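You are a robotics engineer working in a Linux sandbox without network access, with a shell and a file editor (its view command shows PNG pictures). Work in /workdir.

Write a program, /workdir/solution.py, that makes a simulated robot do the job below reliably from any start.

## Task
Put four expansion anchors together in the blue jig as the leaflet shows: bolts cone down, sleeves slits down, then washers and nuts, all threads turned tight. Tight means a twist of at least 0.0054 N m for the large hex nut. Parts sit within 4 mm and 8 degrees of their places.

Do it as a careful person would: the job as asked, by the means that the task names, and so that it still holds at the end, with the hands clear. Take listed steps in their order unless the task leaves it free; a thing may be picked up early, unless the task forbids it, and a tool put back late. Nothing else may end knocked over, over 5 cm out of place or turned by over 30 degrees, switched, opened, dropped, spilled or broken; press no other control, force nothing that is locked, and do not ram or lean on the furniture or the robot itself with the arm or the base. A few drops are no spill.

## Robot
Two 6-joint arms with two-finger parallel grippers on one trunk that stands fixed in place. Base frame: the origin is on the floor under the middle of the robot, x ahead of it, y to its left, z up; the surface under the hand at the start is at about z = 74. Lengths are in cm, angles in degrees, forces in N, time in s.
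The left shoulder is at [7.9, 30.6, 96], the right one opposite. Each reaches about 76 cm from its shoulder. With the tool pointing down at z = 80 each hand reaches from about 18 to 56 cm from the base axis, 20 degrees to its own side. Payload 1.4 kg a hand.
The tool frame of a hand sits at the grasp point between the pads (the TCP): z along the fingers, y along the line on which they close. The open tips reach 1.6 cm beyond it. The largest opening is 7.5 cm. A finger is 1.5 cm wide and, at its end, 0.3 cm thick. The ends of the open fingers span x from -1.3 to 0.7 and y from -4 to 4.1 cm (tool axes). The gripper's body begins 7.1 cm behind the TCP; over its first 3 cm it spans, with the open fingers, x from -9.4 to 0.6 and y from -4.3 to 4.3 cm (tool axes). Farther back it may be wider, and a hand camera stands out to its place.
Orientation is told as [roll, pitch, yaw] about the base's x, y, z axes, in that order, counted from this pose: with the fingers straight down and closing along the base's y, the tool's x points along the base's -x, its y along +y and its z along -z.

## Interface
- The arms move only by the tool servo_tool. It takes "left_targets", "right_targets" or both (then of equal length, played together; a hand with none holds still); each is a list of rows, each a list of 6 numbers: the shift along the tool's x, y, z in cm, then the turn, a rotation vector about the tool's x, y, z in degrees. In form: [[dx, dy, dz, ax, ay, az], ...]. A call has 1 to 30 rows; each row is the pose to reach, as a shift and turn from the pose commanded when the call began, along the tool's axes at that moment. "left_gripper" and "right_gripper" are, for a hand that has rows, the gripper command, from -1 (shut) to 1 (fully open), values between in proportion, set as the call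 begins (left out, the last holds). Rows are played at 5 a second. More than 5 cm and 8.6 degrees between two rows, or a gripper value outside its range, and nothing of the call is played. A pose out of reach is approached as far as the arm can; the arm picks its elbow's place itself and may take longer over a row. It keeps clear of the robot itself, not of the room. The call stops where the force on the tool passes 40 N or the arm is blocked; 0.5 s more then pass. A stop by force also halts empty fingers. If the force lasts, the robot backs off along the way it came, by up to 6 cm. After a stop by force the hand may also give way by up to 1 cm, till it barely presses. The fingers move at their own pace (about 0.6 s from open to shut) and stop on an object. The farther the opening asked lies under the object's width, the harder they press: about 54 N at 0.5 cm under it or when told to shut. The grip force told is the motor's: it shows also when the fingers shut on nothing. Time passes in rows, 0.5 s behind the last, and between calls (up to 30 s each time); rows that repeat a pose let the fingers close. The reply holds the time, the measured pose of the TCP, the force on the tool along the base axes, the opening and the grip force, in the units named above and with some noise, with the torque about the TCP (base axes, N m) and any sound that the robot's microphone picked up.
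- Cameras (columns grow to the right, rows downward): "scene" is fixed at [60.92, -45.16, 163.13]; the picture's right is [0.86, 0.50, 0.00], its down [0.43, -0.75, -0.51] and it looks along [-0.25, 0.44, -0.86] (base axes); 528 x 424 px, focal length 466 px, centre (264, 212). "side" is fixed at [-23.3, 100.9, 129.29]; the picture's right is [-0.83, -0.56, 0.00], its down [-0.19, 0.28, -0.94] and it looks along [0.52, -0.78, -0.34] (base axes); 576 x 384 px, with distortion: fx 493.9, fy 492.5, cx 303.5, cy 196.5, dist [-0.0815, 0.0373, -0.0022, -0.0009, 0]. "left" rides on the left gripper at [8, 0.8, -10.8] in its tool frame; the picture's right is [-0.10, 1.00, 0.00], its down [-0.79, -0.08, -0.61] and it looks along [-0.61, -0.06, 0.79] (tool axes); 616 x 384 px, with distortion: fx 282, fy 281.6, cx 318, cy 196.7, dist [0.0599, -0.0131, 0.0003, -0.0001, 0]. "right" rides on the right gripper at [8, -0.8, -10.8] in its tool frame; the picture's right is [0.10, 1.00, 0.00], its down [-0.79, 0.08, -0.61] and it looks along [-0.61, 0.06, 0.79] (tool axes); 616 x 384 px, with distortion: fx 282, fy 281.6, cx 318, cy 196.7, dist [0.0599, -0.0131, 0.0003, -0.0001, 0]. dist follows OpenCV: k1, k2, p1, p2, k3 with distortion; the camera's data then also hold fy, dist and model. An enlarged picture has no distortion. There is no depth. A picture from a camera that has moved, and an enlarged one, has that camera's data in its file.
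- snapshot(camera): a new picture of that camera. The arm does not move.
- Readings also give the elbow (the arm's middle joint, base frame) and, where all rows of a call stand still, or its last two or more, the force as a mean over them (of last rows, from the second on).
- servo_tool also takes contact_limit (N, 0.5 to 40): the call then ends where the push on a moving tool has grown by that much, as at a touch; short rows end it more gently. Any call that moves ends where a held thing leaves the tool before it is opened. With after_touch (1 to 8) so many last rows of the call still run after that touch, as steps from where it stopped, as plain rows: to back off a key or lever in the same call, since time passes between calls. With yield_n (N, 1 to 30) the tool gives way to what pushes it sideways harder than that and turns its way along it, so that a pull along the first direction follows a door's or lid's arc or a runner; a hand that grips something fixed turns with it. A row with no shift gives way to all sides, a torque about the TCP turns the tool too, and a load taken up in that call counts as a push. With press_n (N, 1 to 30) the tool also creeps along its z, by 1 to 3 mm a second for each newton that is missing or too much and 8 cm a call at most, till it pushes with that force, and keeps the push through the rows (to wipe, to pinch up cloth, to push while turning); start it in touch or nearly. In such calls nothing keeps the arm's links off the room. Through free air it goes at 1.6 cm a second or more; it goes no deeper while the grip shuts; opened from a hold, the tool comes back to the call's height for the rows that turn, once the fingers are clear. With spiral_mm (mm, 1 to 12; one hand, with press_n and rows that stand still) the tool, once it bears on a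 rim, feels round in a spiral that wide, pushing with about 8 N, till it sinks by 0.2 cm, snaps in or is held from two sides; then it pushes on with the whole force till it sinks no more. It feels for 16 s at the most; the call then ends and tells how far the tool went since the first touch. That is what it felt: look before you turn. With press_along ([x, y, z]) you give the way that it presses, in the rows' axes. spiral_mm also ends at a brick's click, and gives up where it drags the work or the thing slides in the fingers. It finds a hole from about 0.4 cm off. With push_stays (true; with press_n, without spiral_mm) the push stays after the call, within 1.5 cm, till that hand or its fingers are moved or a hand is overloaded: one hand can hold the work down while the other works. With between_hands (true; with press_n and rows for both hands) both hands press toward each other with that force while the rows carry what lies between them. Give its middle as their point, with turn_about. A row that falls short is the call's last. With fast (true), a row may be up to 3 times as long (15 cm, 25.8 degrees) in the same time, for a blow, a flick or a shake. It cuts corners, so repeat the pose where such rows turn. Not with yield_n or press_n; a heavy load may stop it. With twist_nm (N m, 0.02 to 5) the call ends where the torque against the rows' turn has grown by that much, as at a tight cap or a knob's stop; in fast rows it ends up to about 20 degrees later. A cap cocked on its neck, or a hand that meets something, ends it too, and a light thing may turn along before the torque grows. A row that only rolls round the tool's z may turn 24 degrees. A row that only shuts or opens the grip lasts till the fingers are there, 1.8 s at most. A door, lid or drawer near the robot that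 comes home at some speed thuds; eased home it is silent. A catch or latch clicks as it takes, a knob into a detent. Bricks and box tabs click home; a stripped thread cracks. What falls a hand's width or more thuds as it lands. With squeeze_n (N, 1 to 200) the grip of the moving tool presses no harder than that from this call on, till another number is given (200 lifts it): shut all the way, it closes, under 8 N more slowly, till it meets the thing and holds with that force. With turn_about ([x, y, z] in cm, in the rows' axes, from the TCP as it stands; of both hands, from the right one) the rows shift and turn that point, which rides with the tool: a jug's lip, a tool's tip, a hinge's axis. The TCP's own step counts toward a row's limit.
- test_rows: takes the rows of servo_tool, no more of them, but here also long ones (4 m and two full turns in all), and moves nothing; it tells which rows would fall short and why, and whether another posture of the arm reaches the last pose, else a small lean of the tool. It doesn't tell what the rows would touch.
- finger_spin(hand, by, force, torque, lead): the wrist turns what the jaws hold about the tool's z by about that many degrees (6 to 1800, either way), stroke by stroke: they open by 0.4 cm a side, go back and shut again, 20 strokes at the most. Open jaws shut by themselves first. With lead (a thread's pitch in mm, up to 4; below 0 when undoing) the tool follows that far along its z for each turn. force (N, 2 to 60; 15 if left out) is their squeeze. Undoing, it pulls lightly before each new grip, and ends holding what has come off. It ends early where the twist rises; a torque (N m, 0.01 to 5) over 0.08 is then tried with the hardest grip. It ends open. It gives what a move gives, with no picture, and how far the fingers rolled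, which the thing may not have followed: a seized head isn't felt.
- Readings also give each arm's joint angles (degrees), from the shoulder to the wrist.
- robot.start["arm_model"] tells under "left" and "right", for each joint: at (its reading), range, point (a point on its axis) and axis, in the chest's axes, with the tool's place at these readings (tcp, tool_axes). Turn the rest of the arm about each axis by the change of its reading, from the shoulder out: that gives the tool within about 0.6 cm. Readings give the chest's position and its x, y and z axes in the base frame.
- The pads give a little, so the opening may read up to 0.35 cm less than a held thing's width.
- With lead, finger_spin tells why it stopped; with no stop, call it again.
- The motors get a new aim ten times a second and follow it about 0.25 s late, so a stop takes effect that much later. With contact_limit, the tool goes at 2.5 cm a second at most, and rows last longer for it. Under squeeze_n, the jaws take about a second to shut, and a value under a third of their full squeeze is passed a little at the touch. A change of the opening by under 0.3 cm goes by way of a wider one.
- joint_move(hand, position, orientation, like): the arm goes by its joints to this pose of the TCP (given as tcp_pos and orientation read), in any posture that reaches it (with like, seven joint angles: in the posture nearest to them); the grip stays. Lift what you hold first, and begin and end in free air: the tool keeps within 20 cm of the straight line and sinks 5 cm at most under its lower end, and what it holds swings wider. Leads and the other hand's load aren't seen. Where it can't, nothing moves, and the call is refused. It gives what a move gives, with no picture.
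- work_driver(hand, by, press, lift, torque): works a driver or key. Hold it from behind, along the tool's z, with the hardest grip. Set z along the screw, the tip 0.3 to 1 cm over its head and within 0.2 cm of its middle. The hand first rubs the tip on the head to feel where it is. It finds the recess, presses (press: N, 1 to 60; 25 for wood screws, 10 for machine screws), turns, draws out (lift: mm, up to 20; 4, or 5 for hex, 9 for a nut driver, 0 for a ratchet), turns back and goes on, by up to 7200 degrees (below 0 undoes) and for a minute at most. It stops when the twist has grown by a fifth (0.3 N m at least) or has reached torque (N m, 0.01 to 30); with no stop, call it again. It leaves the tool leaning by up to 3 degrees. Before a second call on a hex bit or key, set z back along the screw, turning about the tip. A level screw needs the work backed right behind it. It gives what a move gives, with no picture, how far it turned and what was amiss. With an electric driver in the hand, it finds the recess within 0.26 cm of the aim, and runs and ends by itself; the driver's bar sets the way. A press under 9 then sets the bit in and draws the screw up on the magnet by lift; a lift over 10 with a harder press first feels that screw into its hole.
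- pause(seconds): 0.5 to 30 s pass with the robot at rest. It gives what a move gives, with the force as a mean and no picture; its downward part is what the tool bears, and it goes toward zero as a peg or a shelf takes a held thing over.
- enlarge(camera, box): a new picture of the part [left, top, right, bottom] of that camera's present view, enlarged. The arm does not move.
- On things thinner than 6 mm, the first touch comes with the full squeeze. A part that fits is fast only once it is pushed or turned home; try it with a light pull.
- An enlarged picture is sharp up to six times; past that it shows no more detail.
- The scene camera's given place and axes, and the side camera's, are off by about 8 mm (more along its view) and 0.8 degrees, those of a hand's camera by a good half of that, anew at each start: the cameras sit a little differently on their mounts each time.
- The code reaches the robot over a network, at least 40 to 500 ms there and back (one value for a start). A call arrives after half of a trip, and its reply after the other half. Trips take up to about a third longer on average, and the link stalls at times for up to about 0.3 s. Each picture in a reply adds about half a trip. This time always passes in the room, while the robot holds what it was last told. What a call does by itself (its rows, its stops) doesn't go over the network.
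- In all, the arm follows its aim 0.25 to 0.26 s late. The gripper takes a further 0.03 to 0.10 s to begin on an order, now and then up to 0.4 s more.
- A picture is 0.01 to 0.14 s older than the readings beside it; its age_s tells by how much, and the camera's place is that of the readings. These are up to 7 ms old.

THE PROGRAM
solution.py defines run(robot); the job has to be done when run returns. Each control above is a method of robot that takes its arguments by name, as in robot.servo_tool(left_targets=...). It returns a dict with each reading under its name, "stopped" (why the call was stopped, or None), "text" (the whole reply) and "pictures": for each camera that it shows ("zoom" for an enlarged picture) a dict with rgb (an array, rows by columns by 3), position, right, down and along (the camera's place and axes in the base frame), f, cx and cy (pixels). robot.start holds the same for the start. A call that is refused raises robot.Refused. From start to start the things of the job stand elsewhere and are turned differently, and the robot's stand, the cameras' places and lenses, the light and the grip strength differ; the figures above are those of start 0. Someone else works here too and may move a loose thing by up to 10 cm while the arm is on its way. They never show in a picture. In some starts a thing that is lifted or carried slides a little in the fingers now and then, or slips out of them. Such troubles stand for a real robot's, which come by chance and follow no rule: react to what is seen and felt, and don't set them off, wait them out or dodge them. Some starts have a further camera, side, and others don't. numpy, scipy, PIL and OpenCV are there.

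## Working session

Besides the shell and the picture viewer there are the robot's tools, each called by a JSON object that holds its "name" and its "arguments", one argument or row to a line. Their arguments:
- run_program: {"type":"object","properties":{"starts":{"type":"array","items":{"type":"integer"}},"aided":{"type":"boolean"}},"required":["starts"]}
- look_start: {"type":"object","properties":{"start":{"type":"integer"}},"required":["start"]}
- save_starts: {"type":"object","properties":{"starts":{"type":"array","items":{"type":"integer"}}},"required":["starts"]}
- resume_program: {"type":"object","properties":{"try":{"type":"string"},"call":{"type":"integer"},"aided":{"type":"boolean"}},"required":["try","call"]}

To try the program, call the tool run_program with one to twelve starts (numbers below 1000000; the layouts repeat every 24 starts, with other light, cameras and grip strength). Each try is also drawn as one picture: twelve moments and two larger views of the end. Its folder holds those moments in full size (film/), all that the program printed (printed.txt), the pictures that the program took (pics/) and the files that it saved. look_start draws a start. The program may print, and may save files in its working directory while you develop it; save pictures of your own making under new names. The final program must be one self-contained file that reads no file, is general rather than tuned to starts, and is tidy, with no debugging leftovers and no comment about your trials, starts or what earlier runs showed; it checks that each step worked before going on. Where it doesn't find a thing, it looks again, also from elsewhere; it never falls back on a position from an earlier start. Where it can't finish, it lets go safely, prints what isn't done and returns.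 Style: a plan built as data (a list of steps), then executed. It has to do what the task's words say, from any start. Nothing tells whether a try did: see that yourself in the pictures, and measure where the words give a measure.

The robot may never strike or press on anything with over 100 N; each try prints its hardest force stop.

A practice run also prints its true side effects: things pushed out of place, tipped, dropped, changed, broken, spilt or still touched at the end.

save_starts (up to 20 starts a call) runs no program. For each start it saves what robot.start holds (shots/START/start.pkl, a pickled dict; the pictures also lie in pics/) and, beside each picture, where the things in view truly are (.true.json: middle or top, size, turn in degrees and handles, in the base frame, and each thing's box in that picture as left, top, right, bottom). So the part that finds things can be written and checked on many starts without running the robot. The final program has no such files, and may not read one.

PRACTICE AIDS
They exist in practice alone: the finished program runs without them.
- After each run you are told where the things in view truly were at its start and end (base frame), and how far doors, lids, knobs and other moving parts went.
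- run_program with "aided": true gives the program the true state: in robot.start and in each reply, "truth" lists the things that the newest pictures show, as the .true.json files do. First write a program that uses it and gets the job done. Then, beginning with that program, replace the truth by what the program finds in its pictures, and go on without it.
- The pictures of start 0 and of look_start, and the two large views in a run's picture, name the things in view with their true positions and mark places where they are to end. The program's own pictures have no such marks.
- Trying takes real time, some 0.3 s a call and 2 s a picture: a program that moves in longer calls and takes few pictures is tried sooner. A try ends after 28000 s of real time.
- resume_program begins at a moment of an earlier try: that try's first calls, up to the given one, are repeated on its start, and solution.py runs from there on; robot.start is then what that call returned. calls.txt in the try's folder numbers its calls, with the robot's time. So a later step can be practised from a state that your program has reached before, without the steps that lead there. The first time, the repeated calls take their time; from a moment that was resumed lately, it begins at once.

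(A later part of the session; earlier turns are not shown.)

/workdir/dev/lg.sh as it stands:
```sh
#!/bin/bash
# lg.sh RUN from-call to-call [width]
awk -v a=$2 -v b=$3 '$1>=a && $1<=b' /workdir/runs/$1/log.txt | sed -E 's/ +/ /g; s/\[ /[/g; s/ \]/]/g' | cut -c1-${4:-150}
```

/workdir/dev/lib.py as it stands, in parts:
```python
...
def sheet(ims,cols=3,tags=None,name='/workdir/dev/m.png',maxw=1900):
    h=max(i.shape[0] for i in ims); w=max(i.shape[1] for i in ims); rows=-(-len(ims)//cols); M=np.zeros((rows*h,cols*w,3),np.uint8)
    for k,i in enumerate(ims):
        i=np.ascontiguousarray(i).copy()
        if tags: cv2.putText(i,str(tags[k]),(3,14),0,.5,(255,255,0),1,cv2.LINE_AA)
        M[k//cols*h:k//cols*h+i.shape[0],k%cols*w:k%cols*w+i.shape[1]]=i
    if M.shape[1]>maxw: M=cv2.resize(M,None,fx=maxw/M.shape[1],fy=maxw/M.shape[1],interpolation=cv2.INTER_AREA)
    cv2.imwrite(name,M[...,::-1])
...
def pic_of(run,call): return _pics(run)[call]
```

{"name": "run_program", "arguments": {
  "starts": [5,6],
  "aided": true
}}

```text
start 5: the program ran to its end; ended at 795 s after 353 calls; force stops 0; side effects: none; picture: runs/023_start5/film.png
truly, at the start (base frame, cm): blue anchor jig middle [32.3, 21.4, 75.7], turned -75.0 degrees; large cone bolt middle [39.4, 50.6, 76.0], turned -2.0 degrees; long slit sleeve middle [52.3, -1.1, 77.7], turned -90.0 degrees; large washer middle [46.3, -1.1, 75.4], turned -90.0 degrees; large cone bolt middle [43.9, 50.5, 76.0], turned 178.0 degrees; long slit sleeve middle [52.3, -5.7, 77.7], turned -70.0 degrees; large washer middle [46.3, -5.7, 75.4], turned -90.0 degrees; large cone bolt middle [48.2, 50.3, 76.0], turned -2.0 degrees; long slit sleeve middle [52.3, -10.3, 77.7], turned -50.0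 degrees; large washer middle [46.3, -10.3, 75.4], turned -90.0 degrees; large cone bolt middle [52.6, 50.2, 76.0], turned -2.0 degrees; long slit sleeve middle [52.3, -14.9, 77.7], turned -30.0 degrees; large washer middle [46.3, -14.9, 75.4], turned -90.0 degrees; large hex nut middle [47.9, 15.1, 74.5], turned -48.0 degrees; large hex nut middle [39.2, -19.6, 74.5], turned -90.0 degrees; large hex nut middle [49.0, 19.7, 74.5], turned 169.0 degrees
truly, at the end (base frame, cm): blue anchor jig middle [28.0, -2.1, 75.7], turned -88.0 degrees; large cone bolt middle [39.2, 50.6, 76.0], turned -2.0 degrees; long slit sleeve middle [52.3, -1.1, 77.7], turned -90.0 degrees; large washer middle [46.3, -1.1, 75.4], turned -90.0 degrees; large cone bolt middle [43.8, 50.5, 76.0], turned 178.0 degrees; long slit sleeve middle [52.3, -5.7, 77.7], turned -70.0 degrees; large washer middle [46.3, -5.7, 75.4], turned -90.0 degrees; large cone bolt middle [48.0, 50.3, 76.0], turned -2.0 degrees; long slit sleeve middle [28.0, -5.4, 79.3], turned 178.0 degrees; large washer middle [46.3, -10.3, 75.4], turned -90.0 degrees; large cone bolt middle [28.1, -5.4, 79.3], turned -58.0 degrees; long slit sleeve middle [43.1, -1.9, 75.2], turned -141.0 degrees; large washer middle [28.0, -5.4, 82.7], turned 44.0 degrees; large hex nut middle [47.9, 15.1, 74.5], turned -48.0 degrees; large hex nut middle [28.1, -5.4, 83.4], turned -39.0 degrees; large hex nut middle [49.0, 19.7, 74.5], turned 169.0 degrees
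DROP bolt at [39.41 22.57 79.15]
fit bolt 1: the bolt slipped out of the fingers
DROP sleeve at [ 39.04 -10.32  85.43]
fit sleeve 1: the sleeve slipped out of the fingers
DROP washer at [ 42.31 -14.2   83.75]
fit washer 1: the washer slipped out of the fingers
DROP nut at [ 37.52 -20.23  78.85]
fit nut 1: the nut slipped out of the fingers
PROBE on a free nut: stopped False turned 59
All four anchors are together and tight.
calls 353 sim 795 real 1247 cpu 124

start 6: the program ran to its end; ended at 758 s after 396 calls; force stops 0; side effects: none; picture: runs/023_start6/film.png
truly, at the start (base frame, cm): blue anchor jig middle [42.1, 23.5, 75.7], turned 142.0 degrees; large cone bolt middle [39.4, 50.2, 76.0], turned -11.0 degrees; long slit sleeve middle [51.8, -1.1, 77.7], turned -90.0 degrees; large washer middle [45.8, -1.1, 75.4], turned -90.0 degrees; large cone bolt middle [43.9, 49.4, 76.0], turned 170.0 degrees; long slit sleeve middle [51.8, -5.7, 77.7], turned -70.0 degrees; large washer middle [45.8, -5.7, 75.4], turned -90.0 degrees; large cone bolt middle [48.1, 48.6, 76.0], turned -11.0 degrees; long slit sleeve middle [51.8, -10.3, 77.7], turned -50.0 degrees; large washer middle [45.8, -10.3, 75.4], turned -90.0 degrees; large cone bolt middle [52.4, 47.8, 76.0], turned -11.0 degrees; long slit sleeve middle [51.8, -14.9, 77.7], turned -30.0 degrees; large washer middle [45.8, -14.9, 75.4], turned -90.0 degrees; large hex nut middle [24.5, -2.2, 74.5], turned 158.0 degrees; large hex nut middle [32.4, -1.9, 74.5], turned -108.0 degrees; large hex nut middle [38.7, 5.4, 74.5], turned -28.0 degrees
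truly, at the end (base frame, cm): blue anchor jig middle [30.6, -1.9, 75.7], turned 91.0 degrees; large cone bolt middle [39.4, 50.3, 76.0], turned -11.0 degrees; long slit sleeve middle [51.8, -1.1, 77.7], turned -90.0 degrees; large washer middle [45.8, -1.1, 75.4], turned -90.0 degrees; large cone bolt middle [43.8, 49.4, 76.0], turned 169.0 degrees; long slit sleeve middle [51.8, -5.7, 77.7], turned -70.0 degrees; large washer middle [45.8, -5.7, 75.4], turned -90.0 degrees; large cone bolt middle [48.0, 48.6, 76.0], turned -11.0 degrees; long slit sleeve middle [30.7, -5.2, 79.3], turned 140.0 degrees; large washer middle [30.8, -5.2, 82.7], turned 130.0 degrees; large cone bolt middle [30.7, -5.2, 79.3], turned -74.0 degrees; long slit sleeve middle [38.9, -6.7, 75.2], turned 41.0 degrees; large washer middle [38.0, -10.2, 74.5], turned -90.0 degrees; large hex nut middle [24.5, -2.2, 74.5], turned 158.0 degrees; large hex nut middle [30.7, -5.2, 83.4], turned 76.0 degrees; large hex nut middle [38.7, 5.4, 74.5], turned -28.0 degrees
DROP bolt at [40.79 21.46 82.73]
fit bolt 1: the bolt slipped out of the fingers
DROP sleeve at [ 40.7  -10.19  80.72]
fit sleeve 1: the sleeve slipped out of the fingers
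DROP washer at [ 37.6  -10.2   79.77]
fit washer 1: the washer slipped out of the fingers
DROP nut at [ 34.91 -24.82  82.05]
fit nut 1: the nut slipped out of the fingers
PROBE on a free nut: stopped False turned 59
All four anchors are together and tight.
calls 396 sim 758 real 1256 cpu 134
```

```bash
cd /workdir; for s in 5 6; do grep -n "wrench\|PROBE\|torque grew" runs/023_start$s/log.txt | sed -E 's/ +/ /g' | cut -c1-170; grep "spin<" runs/023_start$s/log.txt | sed -E 's/ +/ /g' | cut -d' ' -f2,10- | cut -c1-100; done
```

```text
430: 319 676s PRINT PROBE on a free nut: stopped False turned 59
431: 319 676s PROBE on a free nut: stopped False turned 59
463: 347 778s . line<wrench 7 to [27.26 -5.7 82.66] off [ 0.2 -0.02 2.29] 1.2deg F [-1.7 -0.3 13.5] g1.78 Tz0.01 
464: 348 780s [servo_tool] stopped in row 2 (right hand): the torque grew by the amount asked; the commanded pose is now the measured one stopped in row 2 (right hand): t
465: 348 780s . wrench<tighten 10 to [27.02 -5.78 82.66] off [0.4 0.02 2.41] 58.7deg F [0.3 1.8 1.7] g1.78 Tz-0.03 STOPPED
466: 349 786s . wrench<tighten 18 to [26.82 -5.49 85.16] off [-0.12 -0. -0.22] 0.5deg F [ 0.4 0. -0.7] g1.78 Tz0.02 
468: 350 787s wrench -> True
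313 85.09] off [-0.02 0.01 -0.12] 0.5deg F [-0.1 1.6 -0.2] g1.81 Tz0.02 
314 85.09] off [-0.05 0.04 -0.16] 0.4deg F [-0.5 -0.2 -0.3] g3.82 Tz0.01 
315 85.09] off [-0.14 -0.02 -0.26] 0.6deg F [1.5 0.9 0.4] g1.79 Tz0.05 
316 85.09] off [-0.03 -0.13 -0.08] 0.2deg F [ 1.4 -0.3 0.7] g3.81 Tz-0.03 
321 85.09] off [-0.34 0.05 -0.24] 0.6deg F [-1.4 -0.6 0. ] g1.81 Tz0.03 
322 85.09] off [-0.02 -0.1 -0.13] 0.2deg F [-0.2 -0.6 -0.5] g3.82 Tz-0.01 
323 85.09] off [-0.09 0.07 -0.23] 0.3deg F [ 0.7 -0.6 -1.2] g1.86 Tz0.00 
324 85.09] off [-0.08 -0.01 -0.04] 0.2deg F [ 0. -0.5 -0.2] g3.83 Tz-0.02 
325 85.09] off [-0.08 -0.01 -0.13] 0.3deg F [ 0.8 -0.1 1.2] g1.81 Tz0.00 
326 85.09] off [ 0.02 -0.04 -0.08] 0.3deg F [-0.5 -0.6 -0.3] g3.81 Tz-0.03 
327 85.09] off [-0.05 0.01 -0.19] 0.3deg F [1. 0.8 0.5] g1.79 Tz0.03 
328 85.09] off [-0.03 -0.09 -0.18] 0.4deg F [ 0.6 0.2 -0.5] g3.81 Tz0.00 
329 85.09] off [-0.02 0.01 -0.26] 0.5deg F [ 1. -0.4 0.2] g1.83 Tz0.01 
330 85.09] off [-0.05 -0.14 -0.08] 0.3deg F [0.2 0.2 0.1] g3.80 Tz-0.01 
331 85.09] off [-0.04 -0.08 -0.12] 0.2deg F [ 1.5 0.3 -0.1] g1.80 Tz-0.02 
332 85.09] off [-0.04 -0.06 -0.18] 0.3deg F [-0.7 0.4 -1.1] g3.79 Tz0.03 
333 85.09] off [-0.07 -0.04 -0.28] 0.3deg F [-0.1 0.5 0.3] g1.81 Tz0.00 
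334 85.09] off [-0. -0.03 -0.01] 0.4deg F [0.1 0.1 0.1] g3.80 Tz0.02 
335 85.09] off [-0.1 0.02 -0.07] 0.4deg F [ 0.3 0.6 -0.4] g1.81 Tz0.00 
336 85.09] off [-0.05 -0.05 -0.1 ] 0.5deg F [ 0.3 -0.2 0.6] g3.82 Tz0.00 
337 85.09] off [-0.08 0.06 -0.15] 0.4deg F [ 1.3 0. -0.3] g1.82 Tz-0.01 
338 85.09] off [-0.22 -0.08 -0.1 ] 0.3deg F [ 0.8 -0.2 0. ] g3.78 Tz-0.01 
344 85.16] off [-0.03 0.18 -0.05] 0.4deg F [-0.3 1.3 -0.7] g1.80 Tz0.03 
345 85.16] off [-0.01 -0.02 -0.11] 0.1deg F [ 0.6 -0.2 -0.3] g3.78 Tz-0.03 
486: 362 646s PRINT PROBE on a free nut: stopped False turned 59
487: 362 646s PROBE on a free nut: stopped False turned 59
519: 390 743s . line<wrench 7 to [30.45 -5.2 82.63] off [ 0.18 -0.07 2.17] 0.8deg F [-1.3 0.5 14.9] g1.82 Tz0.01 
520: 391 744s [servo_tool] stopped in row 2 (right hand): the torque grew by the amount asked; the commanded pose is now the measured one stopped in row 2 (right hand): t
521: 391 744s . wrench<tighten 10 to [30.21 -5.26 82.63] off [ 0.39 -0.05 2.27] 59.7deg F [-0.3 0.4 3.8] g1.82 Tz-0.01 STOPPED
522: 392 750s . wrench<tighten 18 to [30.03 -4.96 85.13] off [-0.12 -0.17 -0.24] 0.7deg F [-0.1 0. 0.1] g1.82 Tz0.02 
524: 393 751s wrench -> True
356 85.1 ] off [ 0. -0.16 -0.02] 0.5deg F [ 0.4 -1. 0.2] g1.83 Tz0.01 
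357 85.1 ] off [-0.08 -0.08 -0.12] 0.4deg F [ 0.4 -0.4 0.5] g3.81 Tz-0.01 
358 85.1 ] off [-0.02 -0.17 -0.26] 0.6deg F [-1.1 -0.3 -0.5] g1.81 Tz-0.03 
359 85.1 ] off [-0.03 -0.11 -0.09] 0.3deg F [-0.3 -0.2 -0.6] g3.83 Tz0.00 
364 85.1 ] off [ 0.02 -0.08 -0.26] 0.5deg F [ 0. 0.3 -1.3] g1.79 Tz0.00 
365 85.1 ] off [-0.02 -0.1 -0.05] 0.3deg F [ 0.2 -1.7 0.5] g3.79 Tz0.03 
366 85.1 ] off [ 0.06 -0.13 -0.16] 0.5deg F [0.7 0.2 0.7] g1.79 Tz0.02 
367 85.1 ] off [ 0.07 -0.04 -0.13] 0.3deg F [ 0.4 0.1 -0.5] g3.83 Tz0.02 
368 85.1 ] off [ 0.02 -0.08 -0.21] 0.6deg F [0.5 0.4 0.8] g1.81 Tz0.03 
369 85.1 ] off [-0.04 -0.13 -0.08] 0.3deg F [0.4 0.7 0.6] g3.77 Tz-0.02 
370 85.1 ] off [ 0.03 -0.11 -0.17] 0.4deg F [ 0.7 -0.4 -0.3] g1.80 Tz0.03 
371 85.1 ] off [-0.02 -0.14 -0.12] 0.6deg F [ 0. 0.3 -0.8] g3.82 Tz-0.01 
372 85.1 ] off [-0.04 -0.11 -0.28] 0.3deg F [1.4 0.3 0.9] g1.81 Tz0.00 
373 85.1 ] off [-0.03 -0.04 -0.07] 0.3deg F [ 0.2 -0.8 0.4] g3.83 Tz-0.02 
374 85.1 ] off [-0.01 -0.15 -0.24] 0.6deg F [-0.6 0.2 -0.5] g1.80 Tz0.00 
375 85.1 ] off [-0.04 -0.13 -0.08] 0.5deg F [-0.6 -0.1 -0.3] g3.84 Tz0.02 
376 85.1 ] off [ 0.08 -0.01 -0.14] 0.3deg F [0.2 0.2 0.3] g1.81 Tz0.01 
377 85.1 ] off [-0.04 -0.1 -0.21] 0.3deg F [-0.2 0.6 -0.2] g3.84 Tz-0.02 
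378 85.1 ] off [ 0.03 -0.05 -0.25] 0.5deg F [ 0.7 0.4 -0.4] g1.80 Tz-0.02 
379 85.1 ] off [ 0. -0.02 -0.03] 0.3deg F [ 0.9 -0.2 -0.8] g3.76 Tz-0.02 
380 85.1 ] off [ 0.06 -0.17 -0.14] 0.5deg F [-0.2 -0.2 0.8] g1.79 Tz0.00 
381 85.1 ] off [-0.04 -0.1 -0.12] 0.3deg F [0.7 0.5 0.3] g3.79 Tz0.02 
387 85.13] off [ 0.21 -0.08 -0.05] 0.6deg F [ 1.1 -0.9 -0.2] g1.80 Tz-0.02 
388 85.13] off [ 0.05 -0.17 -0.14] 0.4deg F [-0.2 0.5 -0.7] g3.80 Tz0.01 
```

```bash
cd /workdir; for s in 5 6; do echo "--- $s"; sed -n '/===== step 2/,/===== step 6/p' runs/023_start$s/log.txt | sed -E 's/ +/ /g' | grep "=====\|DROP\|PRINT\|scan\|hunt\|examine<\|pick \|choose\|set_down \|seated ->\|slits\|slide_on ->" | grep -v "examine<spot 0\.[0-2]" | cut -c1-130; done
```

```text
--- 5
 102 248s ===== step 2 ('fit', 'bolt', 1) real 358 cpu 50
 102 248s pick bolt@[52.07 49.84 76.05] 1
 102 248s choose -> grasp(left [52.03 48.87 76.48]h88l40 gap 2.7 cost 0.4)
 106 265s fit#46 examine<find_part 0.80 n101 at [51.99 54.33 76.21] yaw 88 tilt 90.1 s0.36
 106 265s fit#47 examine<find_part 0.50 n101 at [51.6 45.08 76.09] yaw -93 tilt 90.8 s0.36
 106 265s choose -> grasp(left [51.76 48.86 76.63]h88l40 gap 2.7 cost 0.1)
 109 270s fit#48 examine<pick 0.80 n110 at [52.02 54.49 76.19] yaw 88 tilt 90.6 s0.36
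 109 270s fit#49 examine<pick 0.45 n100 at [51.53 45.79 76.16] yaw -89 tilt 90.1 s0.36
 114 278s . line<pick 4 to [51.81 49.02 79.58] off [-0.51 -0.16 -1.13] 0.8deg F [ 1.9 1. -1.7] g1.03 
 115 282s PRINT DROP bolt at [39.41 22.57 79.15]
 115 282s DROP bolt at [39.41 22.57 79.15]
 117 286s PRINT fit bolt 1: the bolt slipped out of the fingers
 117 286s hunt bolt [39.39 21.58 79.71]
 119 291s scan 0.43[39.75 19.5 ] 0.32[39.75 21.75] 0.32[39.5 17.25]
 120 291s fit#50 examine<spot 0.49 n156 at [39. 19.27 74.69] yaw -92 tilt 91.7 s0.43
 120 291s fit#51 examine<spot 0.71 n156 at [39.64 28.19 74.8 ] yaw 88 tilt 91.8 s0.43
 120 291s pick bolt@[39.48 23.69 74.67] 1
 120 291s choose -> grasp(right [39.23 22.65 75.67]h98l39 gap 1.9 cost 1.0)
 124 307s fit#52 examine<find_part 0.85 n101 at [39.63 27.82 74.72] yaw 88 tilt 91.0 s0.40
 124 307s fit#53 examine<find_part 0.48 n110 at [39.17 20.29 74.76] yaw -90 tilt 91.7 s0.40
 124 307s choose -> grasp(right [39.18 22.29 75.65]h98l39 gap 1.9 cost 0.7)
 127 312s fit#54 examine<pick 0.87 n110 at [39.74 27.99 74.66] yaw 87 tilt 91.6 s0.38
 127 312s fit#55 examine<pick 0.65 n99 at [39.24 18.91 74.62] yaw 87 tilt 89.8 s0.38
 132 320s . line<pick 4 to [39.28 22.45 78.54] off [-0.26 -0.52 -1.51] 1.4deg F [ 0.2 0.3 -1.3] g1.00 
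 141 339s slide_on -> True
 144 343s seated -> True
 144 343s ===== step 3 ('fit', 'sleeve', 1) real 491 cpu 61
 144 343s pick sleeve@[ 51.16 -15.59 77.7 ] 1
 144 343s choose -> grasp(right [ 50.59 -15.75 80.67]h15l20 gap 3.2 cost 0.3)
 146 350s fit#59 examine<find_part 0.77 n115 at [ 50.95 -15.62 74.18] yaw -1 tilt 0.1 s0.56
 146 350s choose -> grasp(right [ 50.37 -15.77 80.45]h15l20 gap 3.2 cost 0.0)
 149 355s fit#60 examine<pick 0.89 n121 at [ 50.94 -15.59 74.13] yaw -1 tilt 0.3 s0.57
 154 363s . line<pick 4 to [ 50.37 -15.74 83.4 ] off [-0.22 -0.06 -0.89] 0.8deg F [ 0.6 -0.2 -0.9] g1.50 
 155 367s PRINT DROP sleeve at [ 39.04 -10.32 85.43]
 155 367s DROP sleeve at [ 39.04 -10.32 85.43]
 157 370s PRINT fit sleeve 1: the sleeve slipped out of the fingers
 157 370s hunt sleeve [ 38.31 -10.58 88.32]
 159 373s scan 0.33[ 56.5 -18.05] 0.27[37.45 3.25] 0.25[39.7 3.25]
 160 373s fit#61 examine<spot 0.45 n110 at [ 56.59 -17.42 74.83] yaw 88 tilt 89.9 s0.35
 161 373s fit#62 examine<spot 0.36 n125 at [37.42 3.19 74.81] yaw 179 tilt 90.4 s0.25
 162 373s fit#63 examine<spot 0.40 n108 at [39.49 3.16 74.81] yaw 179 tilt 90.2 s0.27
 164 379s scan 0.28[44.45 3. ] 0.27[36.45 3.25] 0.27[41.7 3. ]
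 165 379s fit#64 examine<spot 0.38 n115 at [44.66 2.87 74.81] yaw -1 tilt 89.9 s0.28
 166 379s fit#65 examine<spot 0.32 n125 at [36.13 3.01 74.81] yaw -14 tilt 90.0 s0.26
 167 379s fit#66 examine<spot 0.38 n117 at [42.24 2.91 74.82] yaw -180 tilt 90.0 s0.26
 169 386s scan 0.40[14.5 23.2] 0.39[14.5 16.7] 0.39[14.5 18.95]
 170 386s fit#67 examine<spot 0.51 n97 at [14.49 23.07 74.79] yaw -91 tilt 90.1 s0.26
 171 386s fit#68 examine<spot 0.48 n103 at [14.45 16.53 74.84] yaw -90 tilt 91.2 s0.25
 172 386s fit#69 examine<spot 0.44 n103 at [14.46 18.88 74.8 ] yaw -90 tilt 90.2 s0.25
 174 394s scan 0.31[41.45 3.25] 0.30[44.2 3.25] 0.30[ 56. -15.8]
 175 394s fit#70 examine<spot 0.40 n114 at [41.4 3.19 74.81] yaw -2 tilt 89.6 s0.29
 176 394s fit#71 examine<spot 0.37 n126 at [44.48 3.12 74.82] yaw -2 tilt 89.8 s0.29
 177 394s fit#72 examine<spot 0.46 n92 at [ 56.09 -16.13 74.81] yaw 89 tilt 89.9 s0.31
 179 401s scan 0.42[ 17. -13.05] 0.40[ 17. -10.8] 0.36[ 17. -15.3]
 180 401s fit#73 examine<spot 0.69 n103 at [ 16.92 -13.64 74.8 ] yaw -91 tilt 90.3 s0.31
 180 401s slits_at_origin -> False
 180 401s pick sleeve@[ 51.03 -11.02 77.7 ] 1
 180 401s choose -> grasp(right [ 50.51 -11.32 80.67]h30l20 gap 3.2 cost 0.3)
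 182 408s fit#74 examine<find_part 0.81 n117 at [ 51.02 -10.91 74.18] yaw -1 tilt 0.0 s0.59
 182 408s choose -> grasp(right [ 50.51 -11.21 80.45]h30l20 gap 3.2 cost 0.0)
 185 413s fit#75 examine<pick 0.80 n121 at [ 51.01 -10.95 74.15] yaw -1 tilt 0.1 s0.59
 190 422s . line<pick 4 to [ 50.5 -11.25 83.42] off [-0.29 -0.05 -0.96] 0.6deg F [ 0.3 -0.3 -1.3] g1.48 
 204 447s slide_on -> False
 215 463s slide_on -> True
 218 467s seated -> True
 218 467s ===== step 4 ('fit', 'washer', 1) real 712 cpu 81
 218 467s pick washer@[ 44.94 -15.4 75.38] 1
 218 467s choose -> grasp(right [ 44.86 -15.72 76.52]h75l-0 gap 4.0 cost 0.4)
 220 473s fit#84 examine<find_part 0.78 n76 at [ 45.05 -15.52 75.13] yaw -1 tilt 0.1 s0.55
 220 473s choose -> grasp(right [ 44.97 -15.83 76.4 ]h75l-0 gap 4.0 cost 0.1)
 223 479s fit#85 examine<pick 0.99 n76 at [ 45.04 -15.47 75.09] yaw -1 tilt 0.0 s0.54
 228 487s . line<pick 4 to [ 44.96 -15.79 79.36] off [-0.21 -0.22 -0.48] 0.2deg F [ 0.1 0.2 -1.4] g2.31 
 229 490s PRINT DROP washer at [ 42.31 -14.2 83.75]
 229 490s DROP washer at [ 42.31 -14.2 83.75]
 231 494s PRINT fit washer 1: the washer slipped out of the fingers
 231 494s hunt washer [ 42.22 -14.49 84.83]
 233 497s scan 0.80[ 42.5 -14.25] 0.43[41. -7.25] 0.17[47.75 3.5 ]
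 234 497s fit#86 examine<spot 0.58 n77 at [ 42.4 -14.36 74.34] yaw 0 tilt 0.1 s0.67
 235 497s fit#87 examine<spot 0.31 n77 at [40.99 -7.39 74.39] yaw 0 tilt 0.0 s0.25
 238 502s scan 0.81[ 42.5 -14.25] 0.51[40. -4.75] 0.18[47.75 3.75]
 239 502s fit#89 examine<spot 0.62 n77 at [ 42.24 -14.36 74.35] yaw 0 tilt 0.1 s0.71
 239 502s pick washer@[ 42.24 -14.36 74.48] 1
 239 502s choose -> grasp(right [ 42.03 -14.42 75.95]h15l-0 gap 4.0 cost 0.0)
 241 509s fit#90 examine<find_part 0.68 n76 at [ 42.33 -14.18 74.26] yaw 0 tilt 0.0 s0.52
 242 509s choose -> grasp(right [ 42.12 -14.23 75.86]h15l-0 gap 4.0 cost 0.5)
 245 515s fit#92 examine<pick 0.96 n76 at [ 42.34 -14.13 74.17] yaw 0 tilt 0.0 s0.56
 250 524s . line<pick 4 to [ 42.13 -14.19 78.77] off [-0.19 -0.06 -0.68] 0.3deg F [ 0.2 -0.6 -0.2] g2.18 
 259 538s slide_on -> True
 262 542s seated -> True
 262 542s ===== step 5 ('fit', 'nut', 1) real 841 cpu 96
 262 542s pick nut@[ 37.85 -20.02 74.33] 1
 262 542s choose -> grasp(right [ 37.86 -20.04 75.69]h-77l10 gap 2.7 cost 2.4)
 264 548s fit#99 examine<find_part 0.81 n138 at [ 37.87 -20.08 73.93] yaw 29 tilt 0.1 s0.46
 265 548s choose -> grasp(right [ 37.87 -20.09 75.79]h-77l10 gap 2.7 cost 2.2)
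 268 557s fit#101 examine<pick 0.82 n138 at [ 37.88 -20.13 73.95] yaw 29 tilt 0.0 s0.46
 273 565s . line<pick 4 to [ 37.88 -20.14 78.81] off [-0.36 -0.11 -0.45] 0.4deg F [ 0.7 -0.3 -0.6] g1.79 
 274 567s PRINT DROP nut at [ 37.52 -20.23 78.85]
 274 567s DROP nut at [ 37.52 -20.23 78.85]
 276 571s PRINT fit nut 1: the nut slipped out of the fingers
 276 571s hunt nut [ 37.44 -20.25 80.04]
 278 576s scan 0.64[ 37.5 -20. ] 0.33[41.75 1.5 ] 0.27[42.5 -1.25]
 279 576s fit#102 examine<spot 0.93 n138 at [ 37.55 -20.09 73.92] yaw 15 tilt 0.1 s0.64
 279 576s pick nut@[ 37.55 -20.09 74.42] 1
 279 576s choose -> grasp(right [ 37.56 -20.02 75.72]h-91l-0 gap 3.5 cost 1.5)
 281 586s fit#103 examine<find_part 0.89 n138 at [ 37.53 -20.19 73.93] yaw 14 tilt 0.0 s0.47
 282 586s choose -> grasp(right [ 37.53 -20.11 75.73]h-92l-0 gap 3.5 cost 1.2)
 285 594s fit#105 examine<pick 0.92 n138 at [ 37.54 -20.17 73.94] yaw 15 tilt 0.0 s0.51
 290 602s . line<pick 4 to [ 37.54 -20.1 78.74] off [-0.16 -0.17 -0.39] 0.2deg F [ 0.1 1.2 -0.1] g1.94 
 306 640s ===== step 6 ('tighten', 1) real 1010 cpu 117
--- 6
 103 225s ===== step 2 ('fit', 'bolt', 1) real 345 cpu 51
 103 225s pick bolt@[52.09 47.58 76.05] 1
 103 225s choose -> grasp(left [51.9 46.63 76.48]h79l40 gap 2.7 cost 0.4)
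 106 238s fit#46 examine<find_part 0.83 n121 at [52.68 52.07 76.18] yaw 79 tilt 90.5 s0.40
 106 238s fit#47 examine<find_part 0.48 n122 at [50.91 43.63 76.04] yaw 78 tilt 88.3 s0.40
 106 238s choose -> grasp(left [51.63 46.7 76.56]h79l40 gap 2.7 cost 0.1)
 109 241s fit#48 examine<pick 0.80 n104 at [52.61 52.27 76.16] yaw 79 tilt 90.9 s0.36
 109 241s fit#49 examine<pick 0.53 n99 at [51.02 43.76 76.06] yaw 80 tilt 88.5 s0.36
 114 249s . line<pick 4 to [51.58 46.9 79.53] off [-0.64 -0.09 -1.07] 1.0deg F [ 0.3 0.4 -1.2] g1.04 
 115 253s PRINT DROP bolt at [40.79 21.46 82.73]
 115 253s DROP bolt at [40.79 21.46 82.73]
 117 256s PRINT fit bolt 1: the bolt slipped out of the fingers
 117 256s hunt bolt [40.49 20.7 83.17]
 119 261s scan 0.50[40.22 17.57] 0.35[40.72 19.82] 0.34[39.97 15.32]
 120 261s fit#50 examine<spot 0.62 n155 at [39.98 17.47 74.77] yaw -102 tilt 91.9 s0.42
 120 261s fit#51 examine<spot 0.83 n156 at [41.63 26.2 74.87] yaw 80 tilt 92.4 s0.42
 120 261s pick bolt@[40.84 21.78 74.68] 1
 120 261s choose -> grasp(right [40.66 20.74 75.7 ]h80l40 gap 2.7 cost 0.3)
 124 276s fit#52 examine<find_part 0.84 n110 at [41.95 26.01 74.78] yaw 79 tilt 91.3 s0.38
 124 276s fit#53 examine<find_part 0.51 n110 at [40.47 18.09 74.74] yaw -101 tilt 90.7 s0.38
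 124 276s choose -> grasp(right [40.92 20.56 75.71]h79l40 gap 2.7 cost 0.0)
 127 280s fit#54 examine<pick 0.77 n110 at [42.13 26.05 74.73] yaw 79 tilt 91.7 s0.36
 127 280s fit#55 examine<pick 0.60 n100 at [40.45 17.08 74.65] yaw 79 tilt 89.8 s0.36
 132 287s . line<pick 4 to [41.07 20.61 78.62] off [-0.39 -0.48 -1.62] 1.4deg F [ 0.3 0.9 -0.5] g0.99 
 140 301s slide_on -> True
 143 305s seated -> True
 143 305s ===== step 3 ('fit', 'sleeve', 1) real 458 cpu 62
 143 305s pick sleeve@[ 51.4 -15.16 77.7 ] 1
 143 305s choose -> grasp(right [ 50.82 -15.31 80.67]h15l20 gap 3.2 cost 0.3)
 145 312s fit#59 examine<find_part 0.86 n118 at [ 51.17 -15.4 74.16] yaw -0 tilt 0.2 s0.52
 145 312s choose -> grasp(right [ 50.59 -15.55 80.43]h15l20 gap 3.2 cost 0.0)
 148 316s fit#60 examine<pick 0.87 n123 at [ 51.19 -15.41 74.11] yaw -0 tilt 0.4 s0.59
 153 323s . line<pick 4 to [ 50.62 -15.57 83.37] off [-0.25 -0.15 -0.79] 0.9deg F [-1.8 0.2 -0.9] g1.48 
 154 326s PRINT DROP sleeve at [ 40.7 -10.19 80.72]
 154 326s DROP sleeve at [ 40.7 -10.19 80.72]
 156 330s PRINT fit sleeve 1: the sleeve slipped out of the fingers
 156 330s hunt sleeve [ 40.16 -10.4 83.76]
 158 332s scan 0.32[ 56.75 -17.8 ] 0.29[36.45 3.5 ] 0.28[38.95 3.5 ]
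 159 332s fit#61 examine<spot 0.44 n111 at [ 56.74 -16.88 74.83] yaw 88 tilt 90.0 s0.33
 161 332s fit#63 examine<spot 0.39 n125 at [39.21 3.43 74.79] yaw -0 tilt 89.9 s0.28
 163 338s scan 0.29[36.45 3.5 ] 0.28[ 56.43 -16.75] 0.28[41.95 1.75]
 164 338s fit#64 examine<spot 0.37 n125 at [36.66 3.48 74.81] yaw -1 tilt 90.0 s0.26
 165 338s fit#65 examine<spot 0.31 n139 at [ 56.48 -16.8 74.79] yaw 83 tilt 89.7 s0.37
 166 338s fit#66 examine<spot 0.38 n121 at [42.26 1.5 75.2 ] yaw -0 tilt 89.8 s0.29
 168 344s scan 0.31[40.95 3.5 ] 0.30[44.7 3.5] 0.29[ 56.25 -15.3 ]
 169 344s fit#67 examine<spot 0.42 n110 at [40.9 3.42 74.8 ] yaw 179 tilt 90.1 s0.30
 171 344s fit#69 examine<spot 0.42 n100 at [ 56.2 -15.51 74.81] yaw 90 tilt 89.9 s0.29
 173 350s scan 0.47[18. 0.45] 0.43[18. 4.2] 0.41[18. 6.45]
 174 350s fit#70 examine<spot 0.52 n122 at [17.99 0.46 74.8 ] yaw -90 tilt 90.0 s0.31
 175 350s fit#71 examine<spot 0.44 n120 at [18. 4.05 74.79] yaw 90 tilt 89.4 s0.30
 176 350s fit#72 examine<spot 0.47 n115 at [18.01 6.44 74.79] yaw 90 tilt 89.4 s0.28
 178 357s scan 0.52[ 17.5 -14.05] 0.43[ 17.5 -11.8] 0.41[ 17.5 -16.3]
 179 357s fit#73 examine<spot 0.56 n117 at [ 17.52 -13.99 74.82] yaw -90 tilt 90.9 s0.34
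 180 357s fit#74 examine<spot 0.48 n114 at [ 17.53 -12.32 74.81] yaw 90 tilt 89.9 s0.31
 181 357s fit#75 examine<spot 0.46 n121 at [ 17.5 -15.8 74.79] yaw 90 tilt 89.2 s0.29
 183 364s scan 0.25[46.45 3.25] 0.24[47.45 1.25] 0.21[44.2 3.25]
 184 364s fit#76 examine<spot 0.36 n125 at [46.66 3.08 74.82] yaw -1 tilt 89.6 s0.28
 185 364s fit#77 examine<spot 0.47 n103 at [46.91 1.09 75.21] yaw 179 tilt 90.3 s0.27
 188 370s scan 0.30[ 68.38 -46.78] 0.30[ 56. -12.8] 0.29[ 56. -15.05]
 190 370s fit#80 examine<spot 0.33 n114 at [ 55.91 -12.45 74.83] yaw 89 tilt 89.9 s0.29
 191 370s fit#81 examine<spot 0.39 n119 at [ 55.73 -15. 74.8 ] yaw -91 tilt 90.5 s0.28
 194 379s scan 0.33[55.18 38.75] 0.32[55.68 41.25] 0.31[56.43 45.25]
 195 379s fit#82 examine<spot 0.34 n118 at [55.21 39.24 74.81] yaw 79 tilt 89.9 s0.31
 196 379s fit#83 examine<spot 0.38 n117 at [55.46 41.63 74.82] yaw 79 tilt 89.3 s0.31
 197 379s fit#84 examine<spot 0.39 n101 at [56.31 45.96 74.82] yaw 79 tilt 89.7 s0.29
 199 385s scan 0.29[53.12 38.15] 0.28[54.18 41. ] 0.27[17.5 9.45]
 200 385s fit#85 examine<spot 0.44 n120 at [53.12 38.09 74.84] yaw -103 tilt 91.0 s0.34
 201 385s fit#86 examine<spot 0.42 n118 at [53.87 41.53 74.78] yaw 79 tilt 89.6 s0.30
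 202 385s fit#87 examine<spot 0.42 n84 at [17.55 9.91 74.83] yaw -90 tilt 90.3 s0.23
 204 391s scan 0.28[54.93 39.5 ] 0.24[59.39 46.35] 0.19[54.43 37. ]
 205 391s fit#88 examine<spot 0.36 n108 at [55. 39.92 74.8 ] yaw 79 tilt 89.8 s0.29
 206 391s fit#89 examine<spot 0.34 n104 at [60.19 45.79 74.85] yaw 30 tilt 90.0 s0.22
 207 391s fit#90 examine<spot 0.31 n119 at [54.49 37.22 74.8 ] yaw 79 tilt 89.8 s0.26
 209 397s scan 0.30[47.5 59.93] 0.30[50. 59.43] 0.29[45. 60.43]
 214 402s scan 0.40[17.5 55.45] 0.38[17.75 63.2 ] 0.38[17.75 68.2 ]
 215 402s fit#94 examine<spot 0.46 n120 at [17.6 55.26 74.78] yaw 90 tilt 89.6 s0.32
 216 402s fit#95 examine<spot 0.48 n112 at [17.63 63.35 74.78] yaw 90 tilt 89.6 s0.29
 217 402s fit#96 examine<spot 0.44 n104 at [17.66 68.26 74.78] yaw 90 tilt 89.8 s0.28
 219 409s scan 0.31[55.68 42.25] 0.28[56.18 44.5 ] 0.28[56.75 58.18]
 220 409s fit#97 examine<spot 0.40 n112 at [55.53 42.1 74.82] yaw 78 tilt 89.9 s0.32
 221 409s fit#98 examine<spot 0.36 n126 at [56.05 44.73 74.81] yaw 79 tilt 89.9 s0.26
 222 409s pick sleeve@[ 51.19 -10.8 77.7 ] 1
 222 409s choose -> grasp(right [ 50.67 -11.1 80.67]h30l20 gap 3.2 cost 0.3)
 225 422s fit#100 examine<find_part 0.84 n117 at [ 51.18 -10.66 74.19] yaw -0 tilt 0.1 s0.57
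 225 422s choose -> grasp(right [ 50.67 -10.96 80.46]h30l20 gap 3.2 cost 0.0)
 228 426s fit#101 examine<pick 0.87 n123 at [ 51.16 -10.55 74.15] yaw -0 tilt 0.2 s0.60
 233 433s . line<pick 4 to [ 50.65 -10.84 83.42] off [-0.26 -0.09 -0.96] 0.5deg F [0. 0.8 0.6] g1.47 
 247 455s slide_on -> False
 258 469s slide_on -> True
 261 473s seated -> True
 261 473s ===== step 4 ('fit', 'washer', 1) real 779 cpu 101
 261 473s pick washer@[ 45.16 -15.23 75.38] 1
 261 473s choose -> grasp(right [ 45.07 -15.54 76.52]h75l-0 gap 4.0 cost 0.4)
 263 478s fit#110 examine<find_part 0.91 n76 at [ 45.31 -15.11 75.15] yaw -0 tilt 0.1 s0.60
 263 478s choose -> grasp(right [ 45.23 -15.42 76.42]h75l-0 gap 4.0 cost 0.1)
 266 483s fit#111 examine<pick 0.96 n76 at [ 45.26 -15.12 75.1 ] yaw -0 tilt 0.0 s0.56
 271 491s . line<pick 4 to [ 45.18 -15.43 79.37] off [-0.25 -0.22 -0.6 ] 0.5deg F [-0.1 0.5 -0.3] g2.28 
 272 493s PRINT DROP washer at [ 37.6 -10.2 79.77]
 272 493s DROP washer at [ 37.6 -10.2 79.77]
 274 497s PRINT fit washer 1: the washer slipped out of the fingers
 274 497s hunt washer [ 37.52 -10.53 80.96]
 276 500s scan 0.87[ 37.75 -10.25] 0.30[37.75 -4.25] 0.22[40. -8.]
 277 500s fit#112 examine<spot 0.58 n77 at [ 37.66 -10.41 74.36] yaw 0 tilt 0.0 s0.70
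 278 500s fit#113 examine<spot 0.35 n77 at [37.08 -4.34 74.39] yaw 0 tilt 0.0 s0.17
 279 500s fit#114 examine<spot 0.34 n74 at [40.05 -8.54 74.41] yaw -0 tilt 0.0 s0.17
 281 505s scan 0.15[57.25 -8.75] 0.14[55. 2.] 0.14[48.5 4. ]
 283 505s fit#116 examine<spot 0.32 n79 at [54.97 1.93 74.39] yaw 0 tilt 0.0 s0.17
 286 509s scan 0.82[ 38. -10.] 0.30[15.75 1.5 ] 0.29[17.5 7. ]
 287 509s fit#118 examine<spot 0.82 n77 at [ 37.73 -10. 74.37] yaw 0 tilt 0.0 s0.68
 287 509s pick washer@[ 45.34 -10.51 75.38] 1
 287 509s choose -> grasp(right [ 45.34 -10.83 76.52]h90l-0 gap 4.0 cost 0.4)
 289 516s fit#119 examine<find_part 0.83 n76 at [ 45.4 -10.53 75.16] yaw -0 tilt 0.0 s0.55
 289 516s choose -> grasp(right [ 45.4 -10.85 76.43]h90l-0 gap 4.0 cost 0.1)
 292 521s fit#120 examine<pick 0.96 n77 at [ 45.36 -10.47 75.11] yaw -0 tilt 0.0 s0.59
 297 528s . line<pick 4 to [ 45.36 -10.8 79.38] off [-0.17 -0.11 -0.65] 0.4deg F [ 0.4 0.6 -0.8] g2.23 
 306 540s slide_on -> True
 309 543s seated -> True
 309 543s ===== step 5 ('fit', 'nut', 1) real 904 cpu 116
 309 543s pick nut@[ 35.01 -24.43 74.42] 1
 309 543s choose -> grasp(right [ 34.69 -24.49 75.72]h11l-0 gap 3.5 cost 0.3)
 311 551s fit#127 examine<find_part 0.94 n138 at [ 35.16 -24.74 73.92] yaw -19 tilt 0.1 s0.54
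 311 551s choose -> grasp(right [ 34.85 -24.8 75.72]h11l-0 gap 3.5 cost 0.0)
 314 556s fit#128 examine<pick 0.93 n138 at [ 35.17 -24.7 73.93] yaw -19 tilt 0.1 s0.52
 319 562s . line<pick 4 to [ 34.86 -24.76 78.73] off [-0.13 0.01 -0.49] 0.2deg F [ 0.8 0.1 -0.1] g1.81 
 320 565s PRINT DROP nut at [ 34.91 -24.82 82.05]
 320 565s DROP nut at [ 34.91 -24.82 82.05]
 322 568s PRINT fit nut 1: the nut slipped out of the fingers
 322 568s hunt nut [ 34.62 -24.87 83.59]
 324 570s scan 0.61[ 35. -24.75] 0.31[40.25 -8.5 ] 0.30[37. -4.5]
 325 570s fit#129 examine<spot 0.92 n138 at [ 34.96 -24.83 73.92] yaw 41 tilt 0.0 s0.59
 325 570s pick nut@[ 34.96 -24.83 74.42] 1
 325 570s choose -> grasp(right [ 34.64 -24.89 75.72]h11l-0 gap 3.5 cost 0.0)
 327 575s fit#130 examine<find_part 0.88 n138 at [ 34.96 -24.7 73.91] yaw 41 tilt 0.0 s0.55
 327 575s choose -> grasp(right [ 34.65 -24.77 75.71]h11l-0 gap 3.5 cost 0.0)
 330 579s fit#131 examine<pick 0.93 n138 at [ 35.01 -24.64 73.91] yaw 41 tilt 0.1 s0.52
 335 586s . line<pick 4 to [ 34.69 -24.7 78.71] off [-0.27 -0.03 -0.38] 0.4deg F [ 0.4 0. -0.4] g1.83 
 349 609s ===== step 6 ('tighten', 1) real 1016 cpu 126
```

```bash
cd /workdir; bash dev/lg.sh 023_start5 190 216 150 | grep -v fly;  bash dev/lg.sh 023_start6 233 258 150 | grep -v "fly"; cat > /tmp/a.py <<'E'
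exec(open('/workdir/dev/lib.py').read())
ims=[];tags=[]
for run,ks in(('023_start5',(159,164,174)),('023_start6',(158,163,168))):
    for k in ks: ims.append(cv2.imread(pic_of(run,k)[:-4]+'png')[...,::-1]); tags.append(k)
sheet(ims,3,tags)
E
python3 /tmp/a.py
```

```text
 190 422s . line<pick 4 to [50.5 -11.25 83.42] off [-0.29 -0.05 -0.96] 0.6deg F [0.3 -0.3 -1.3] g1.48 
 190 422s put right 1
 192 426s fit#76 refit<see 0.93 n153 at [27.1 -2.18 77.24] yaw 91 tilt 0.5 s0.45
 193 426s fit#77 held_fit<feel 0.94 n86 at [26.98 -5.63 85.77] yaw 30 tilt 0.9 s0.49
 193 426s felt True shift [-0.11 -0.01 -0.07] turn [0.04 0.42 -0.01] at [1.53 -0.01 5.98]
 194 426s fit#78 bolt_end<aim 1.00 n34 at [27.09 -5.52 74.62] yaw 91 tilt 0.5 s0.73
 194 426s aim -> ([26.83 -6.12 89.76]h61l20, [27.1 -2.18 77.24]h-89l-0)
 195 429s . line<descend 3 to [26.83 -6.12 90.96] off [-0.19 -0.09 0.09] 0.5deg F [0. -0.1 0.3] g1.48 
 196 430s . line<descend 2 to [26.83 -6.12 90.46] off [0.01 -0.01 0.19] 0.4deg F [0.5 -0.2 0.5] g1.48 
 197 432s . line<descend 2 to [26.83 -6.12 90.06] off [0.06 0.03 0.04] 0.4deg F [-0.1 0.2 0.] g1.48 
 198 434s . line<lower 5 to [26.83 -6.12 88.76] off [0.96 0.96 1.22] 3.0deg F [-0.5 -0.2 7.1] g1.48 
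 198 434s lower -> -0.22
 199 436s . work_down<slide_on 10 to [27.01 -6.12 89.48] off [0.52 0.58 0.55] 2.1deg F [-0.9 -0.7 1.3] g1.48 
 200 438s . line<lower 3 to [26.83 -6.12 88.76] off [0.97 0.91 1.22] 3.2deg F [0.4 0.4 6.3] g1.48 
 200 438s lower -> -0.22
 201 441s . work_down<slide_on 10 to [27.13 -6.12 89.48] off [0.33 0.53 0.54] 1.9deg F [-1.2 -0.1 3.6] g1.48 
 202 442s . line<lower 3 to [26.83 -6.12 88.76] off [0.96 0.94 1.23] 3.3deg F [0.4 0.1 6.6] g1.48 
 202 442s lower -> -0.23
 203 445s . work_down<slide_on 10 to [27.28 -6.12 89.49] off [0.31 0.58 0.55] 1.9deg F [0. -0.2 2.8] g1.48 
 204 447s . line<lower 4 to [26.83 -6.12 88.76] off [0.93 0.93 1.23] 3.2deg F [-0.2 -0.2 6.1] g1.48 
 204 447s lower -> -0.23
 204 447s slide_on -> False
 205 449s . line<put 5 to [26.83 -6.12 91.26] off [-0.01 0.02 -0.55] 0.5deg F [2. 1.8 -0.5] g1.48 
 207 451s fit#79 refit<see 0.91 n152 at [27.1 -2.16 77.23] yaw 91 tilt 0.5 s0.45
 208 451s fit#80 held_fit<feel 0.92 n88 at [27.18 -5.62 85.87] yaw 30 tilt 0.5 s0.50
 208 451s felt True shift [0.01 -0.01 0.] turn [0.09 0.12 -0.03] at [1.54 -0.02 5.99]
 209 451s fit#81 bolt_end<aim 1.00 n34 at [27.06 -5.48 74.62] yaw 91 tilt 0.5 s0.74
 209 451s aim -> ([26.81 -6.09 89.76]h61l21, [27.1 -2.16 77.23]h-89l-0)
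 210 454s . line<descend 3 to [26.73 -6.23 90.96] off [0.07 -0.01 0.06] 0.4deg F [0. -0.5 -0.3] g1.49 
 211 456s . line<descend 2 to [26.73 -6.23 90.46] off [0.05 -0.02 0.16] 0.4deg F [0.6 0.1 -0.6] g1.49 
 212 457s . line<descend 2 to [26.73 -6.23 90.06] off [-0.07 -0.07 -0.11] 0.2deg F [-0.3 0.4 -0.6] g1.49 
 213 459s . line<lower 5 to [26.73 -6.23 88.76] off [-0.07 0.13 0.02] 0.2deg F [-0.5 -0.3 -0.7] g1.49 
 213 459s lower -> 0.98
 214 461s . line<slide_on 5 to [26.84 -6.03 83.86] off [-0.21 -0.03 0.14] 0.2deg F [0.1 0. 0.7] g1.49 
 215 463s . line<lower 6 to [26.84 -6.03 81.93] off [-0.18 -0.02 0.24] 0.2deg F [-0.8 0.4 3.6] g1.49 
 215 463s lower -> 7.59
 215 463s slide_on -> True
 215 463s release right
 216 465s grip 3.0 -> 3.00 at [26.65 -6.05 82.03] lag [-0.07 0.1 -0.06]
 233 433s . line<pick 4 to [50.65 -10.84 83.42] off [-0.26 -0.09 -0.96] 0.5deg F [0. 0.8 0.6] g1.47 
 233 433s put right 1
 235 437s fit#102 refit<see 0.90 n165 at [30.36 -1.75 77.22] yaw 91 tilt 0.3 s0.50
 236 437s fit#103 held_fit<feel 0.98 n89 at [30.12 -5.09 85.7] yaw 15 tilt 1.7 s0.43
 236 437s felt True shift [-0.02 -0.03 -0.06] turn [0.37 1.04 -0.14] at [1.6 -0.03 6.11]
 237 437s fit#104 bolt_end<aim 1.00 n34 at [30.43 -5.03 74.61] yaw 91 tilt 0.3 s0.78
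 237 437s aim -> ([29.93 -5.57 89.89]h45l21, [30.36 -1.75 77.22]h-89l-0)
 238 439s . line<descend 3 to [29.93 -5.57 91.09] off [-0.13 -0.09 -0.21] 0.7deg F [0.1 0.2 0.4] g1.47 
 239 440s . line<descend 2 to [29.93 -5.57 90.59] off [-0.02 0.01 0.17] 0.2deg F [0.4 0.8 0.] g1.47 
 240 442s . line<descend 2 to [29.93 -5.57 90.19] off [-0. -0.02 0.09] 0.2deg F [-0.9 -0.3 -0.1] g1.47 
 241 443s . line<lower 5 to [29.93 -5.57 88.89] off [0.82 0.71 1.23] 2.4deg F [0. 0.8 6.] g1.47 
 241 443s lower -> -0.23
 242 446s . work_down<slide_on 10 to [30.11 -5.57 89.61] off [0.37 0.37 0.51] 1.4deg F [-0.4 -0.7 1.2] g1.46 
 243 447s . line<lower 3 to [29.93 -5.57 88.89] off [0.89 0.78 1.23] 2.7deg F [-0.1 -0.8 5.5] g1.47 
 243 447s lower -> -0.23
 244 450s . work_down<slide_on 10 to [30.23 -5.57 89.62] off [0.31 0.32 0.52] 1.3deg F [-0.6 0.2 1.8] g1.46 
 245 451s . line<lower 3 to [29.93 -5.57 88.89] off [0.93 0.75 1.22] 2.7deg F [0.3 0.7 5.] g1.46 
 245 451s lower -> -0.22
 246 454s . work_down<slide_on 10 to [30.38 -5.57 89.61] off [0.32 0.21 0.52] 1.1deg F [-0.3 -0.3 1.8] g1.46 
 247 455s . line<lower 4 to [29.93 -5.57 88.89] off [1.07 0.74 1.23] 2.7deg F [0.9 0.2 5.7] g1.46 
 247 455s lower -> -0.23
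 247 455s slide_on -> False
 248 457s . line<put 5 to [29.93 -5.57 91.39] off [0.11 -0.07 -0.35] 0.7deg F [0.8 0.2 0.3] g1.46 
 250 459s fit#105 refit<see 0.91 n161 at [30.34 -1.75 77.21] yaw 91 tilt 0.2 s0.48
 251 459s fit#106 held_fit<feel 0.98 n90 at [30.37 -5.12 85.84] yaw 15 tilt 0.2 s0.48
 251 459s felt True shift [-0. 0.02 0.01] turn [-0.13 0.09 0.05] at [1.6 -0.01 6.12]
 252 459s fit#107 bolt_end<aim 1.00 n34 at [30.41 -5.1 74.6] yaw 91 tilt 0.2 s0.76
 252 459s aim -> ([29.9 -5.65 89.88]h45l21, [30.34 -1.75 77.21]h-89l-0)
 253 462s . line<descend 3 to [29.78 -5.76 91.08] off [-0.01 -0.06 0.1] 0.2deg F [1.4 0.1 0.5] g1.46 
 254 463s . line<descend 2 to [29.78 -5.76 90.58] off [-0.08 -0.1 0.07] 0.2deg F [0.4 -0.1 -0.1] g1.46 
 255 464s . line<descend 2 to [29.78 -5.76 90.18] off [0.06 0.03 -0.] 0.2deg F [-0.7 -0.2 0.] g1.46 
 256 466s . line<lower 5 to [29.78 -5.76 88.88] off [0.08 -0.05 0.05] 0.2deg F [0.8 0.4 0.4] g1.46 
 256 466s lower -> 0.95
 257 467s . line<slide_on 5 to [29.92 -5.57 83.98] off [-0.02 -0.07 -0.02] 0.2deg F [-0.2 -0.1 -1.3] g1.46 
 258 469s . line<lower 6 to [29.92 -5.57 82.05] off [-0.02 -0.07 0.23] 0.4deg F [-0.1 -0.3 2.] g1.46 
 258 469s lower -> 7.60
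 258 469s slide_on -> True
 258 469s release right
```

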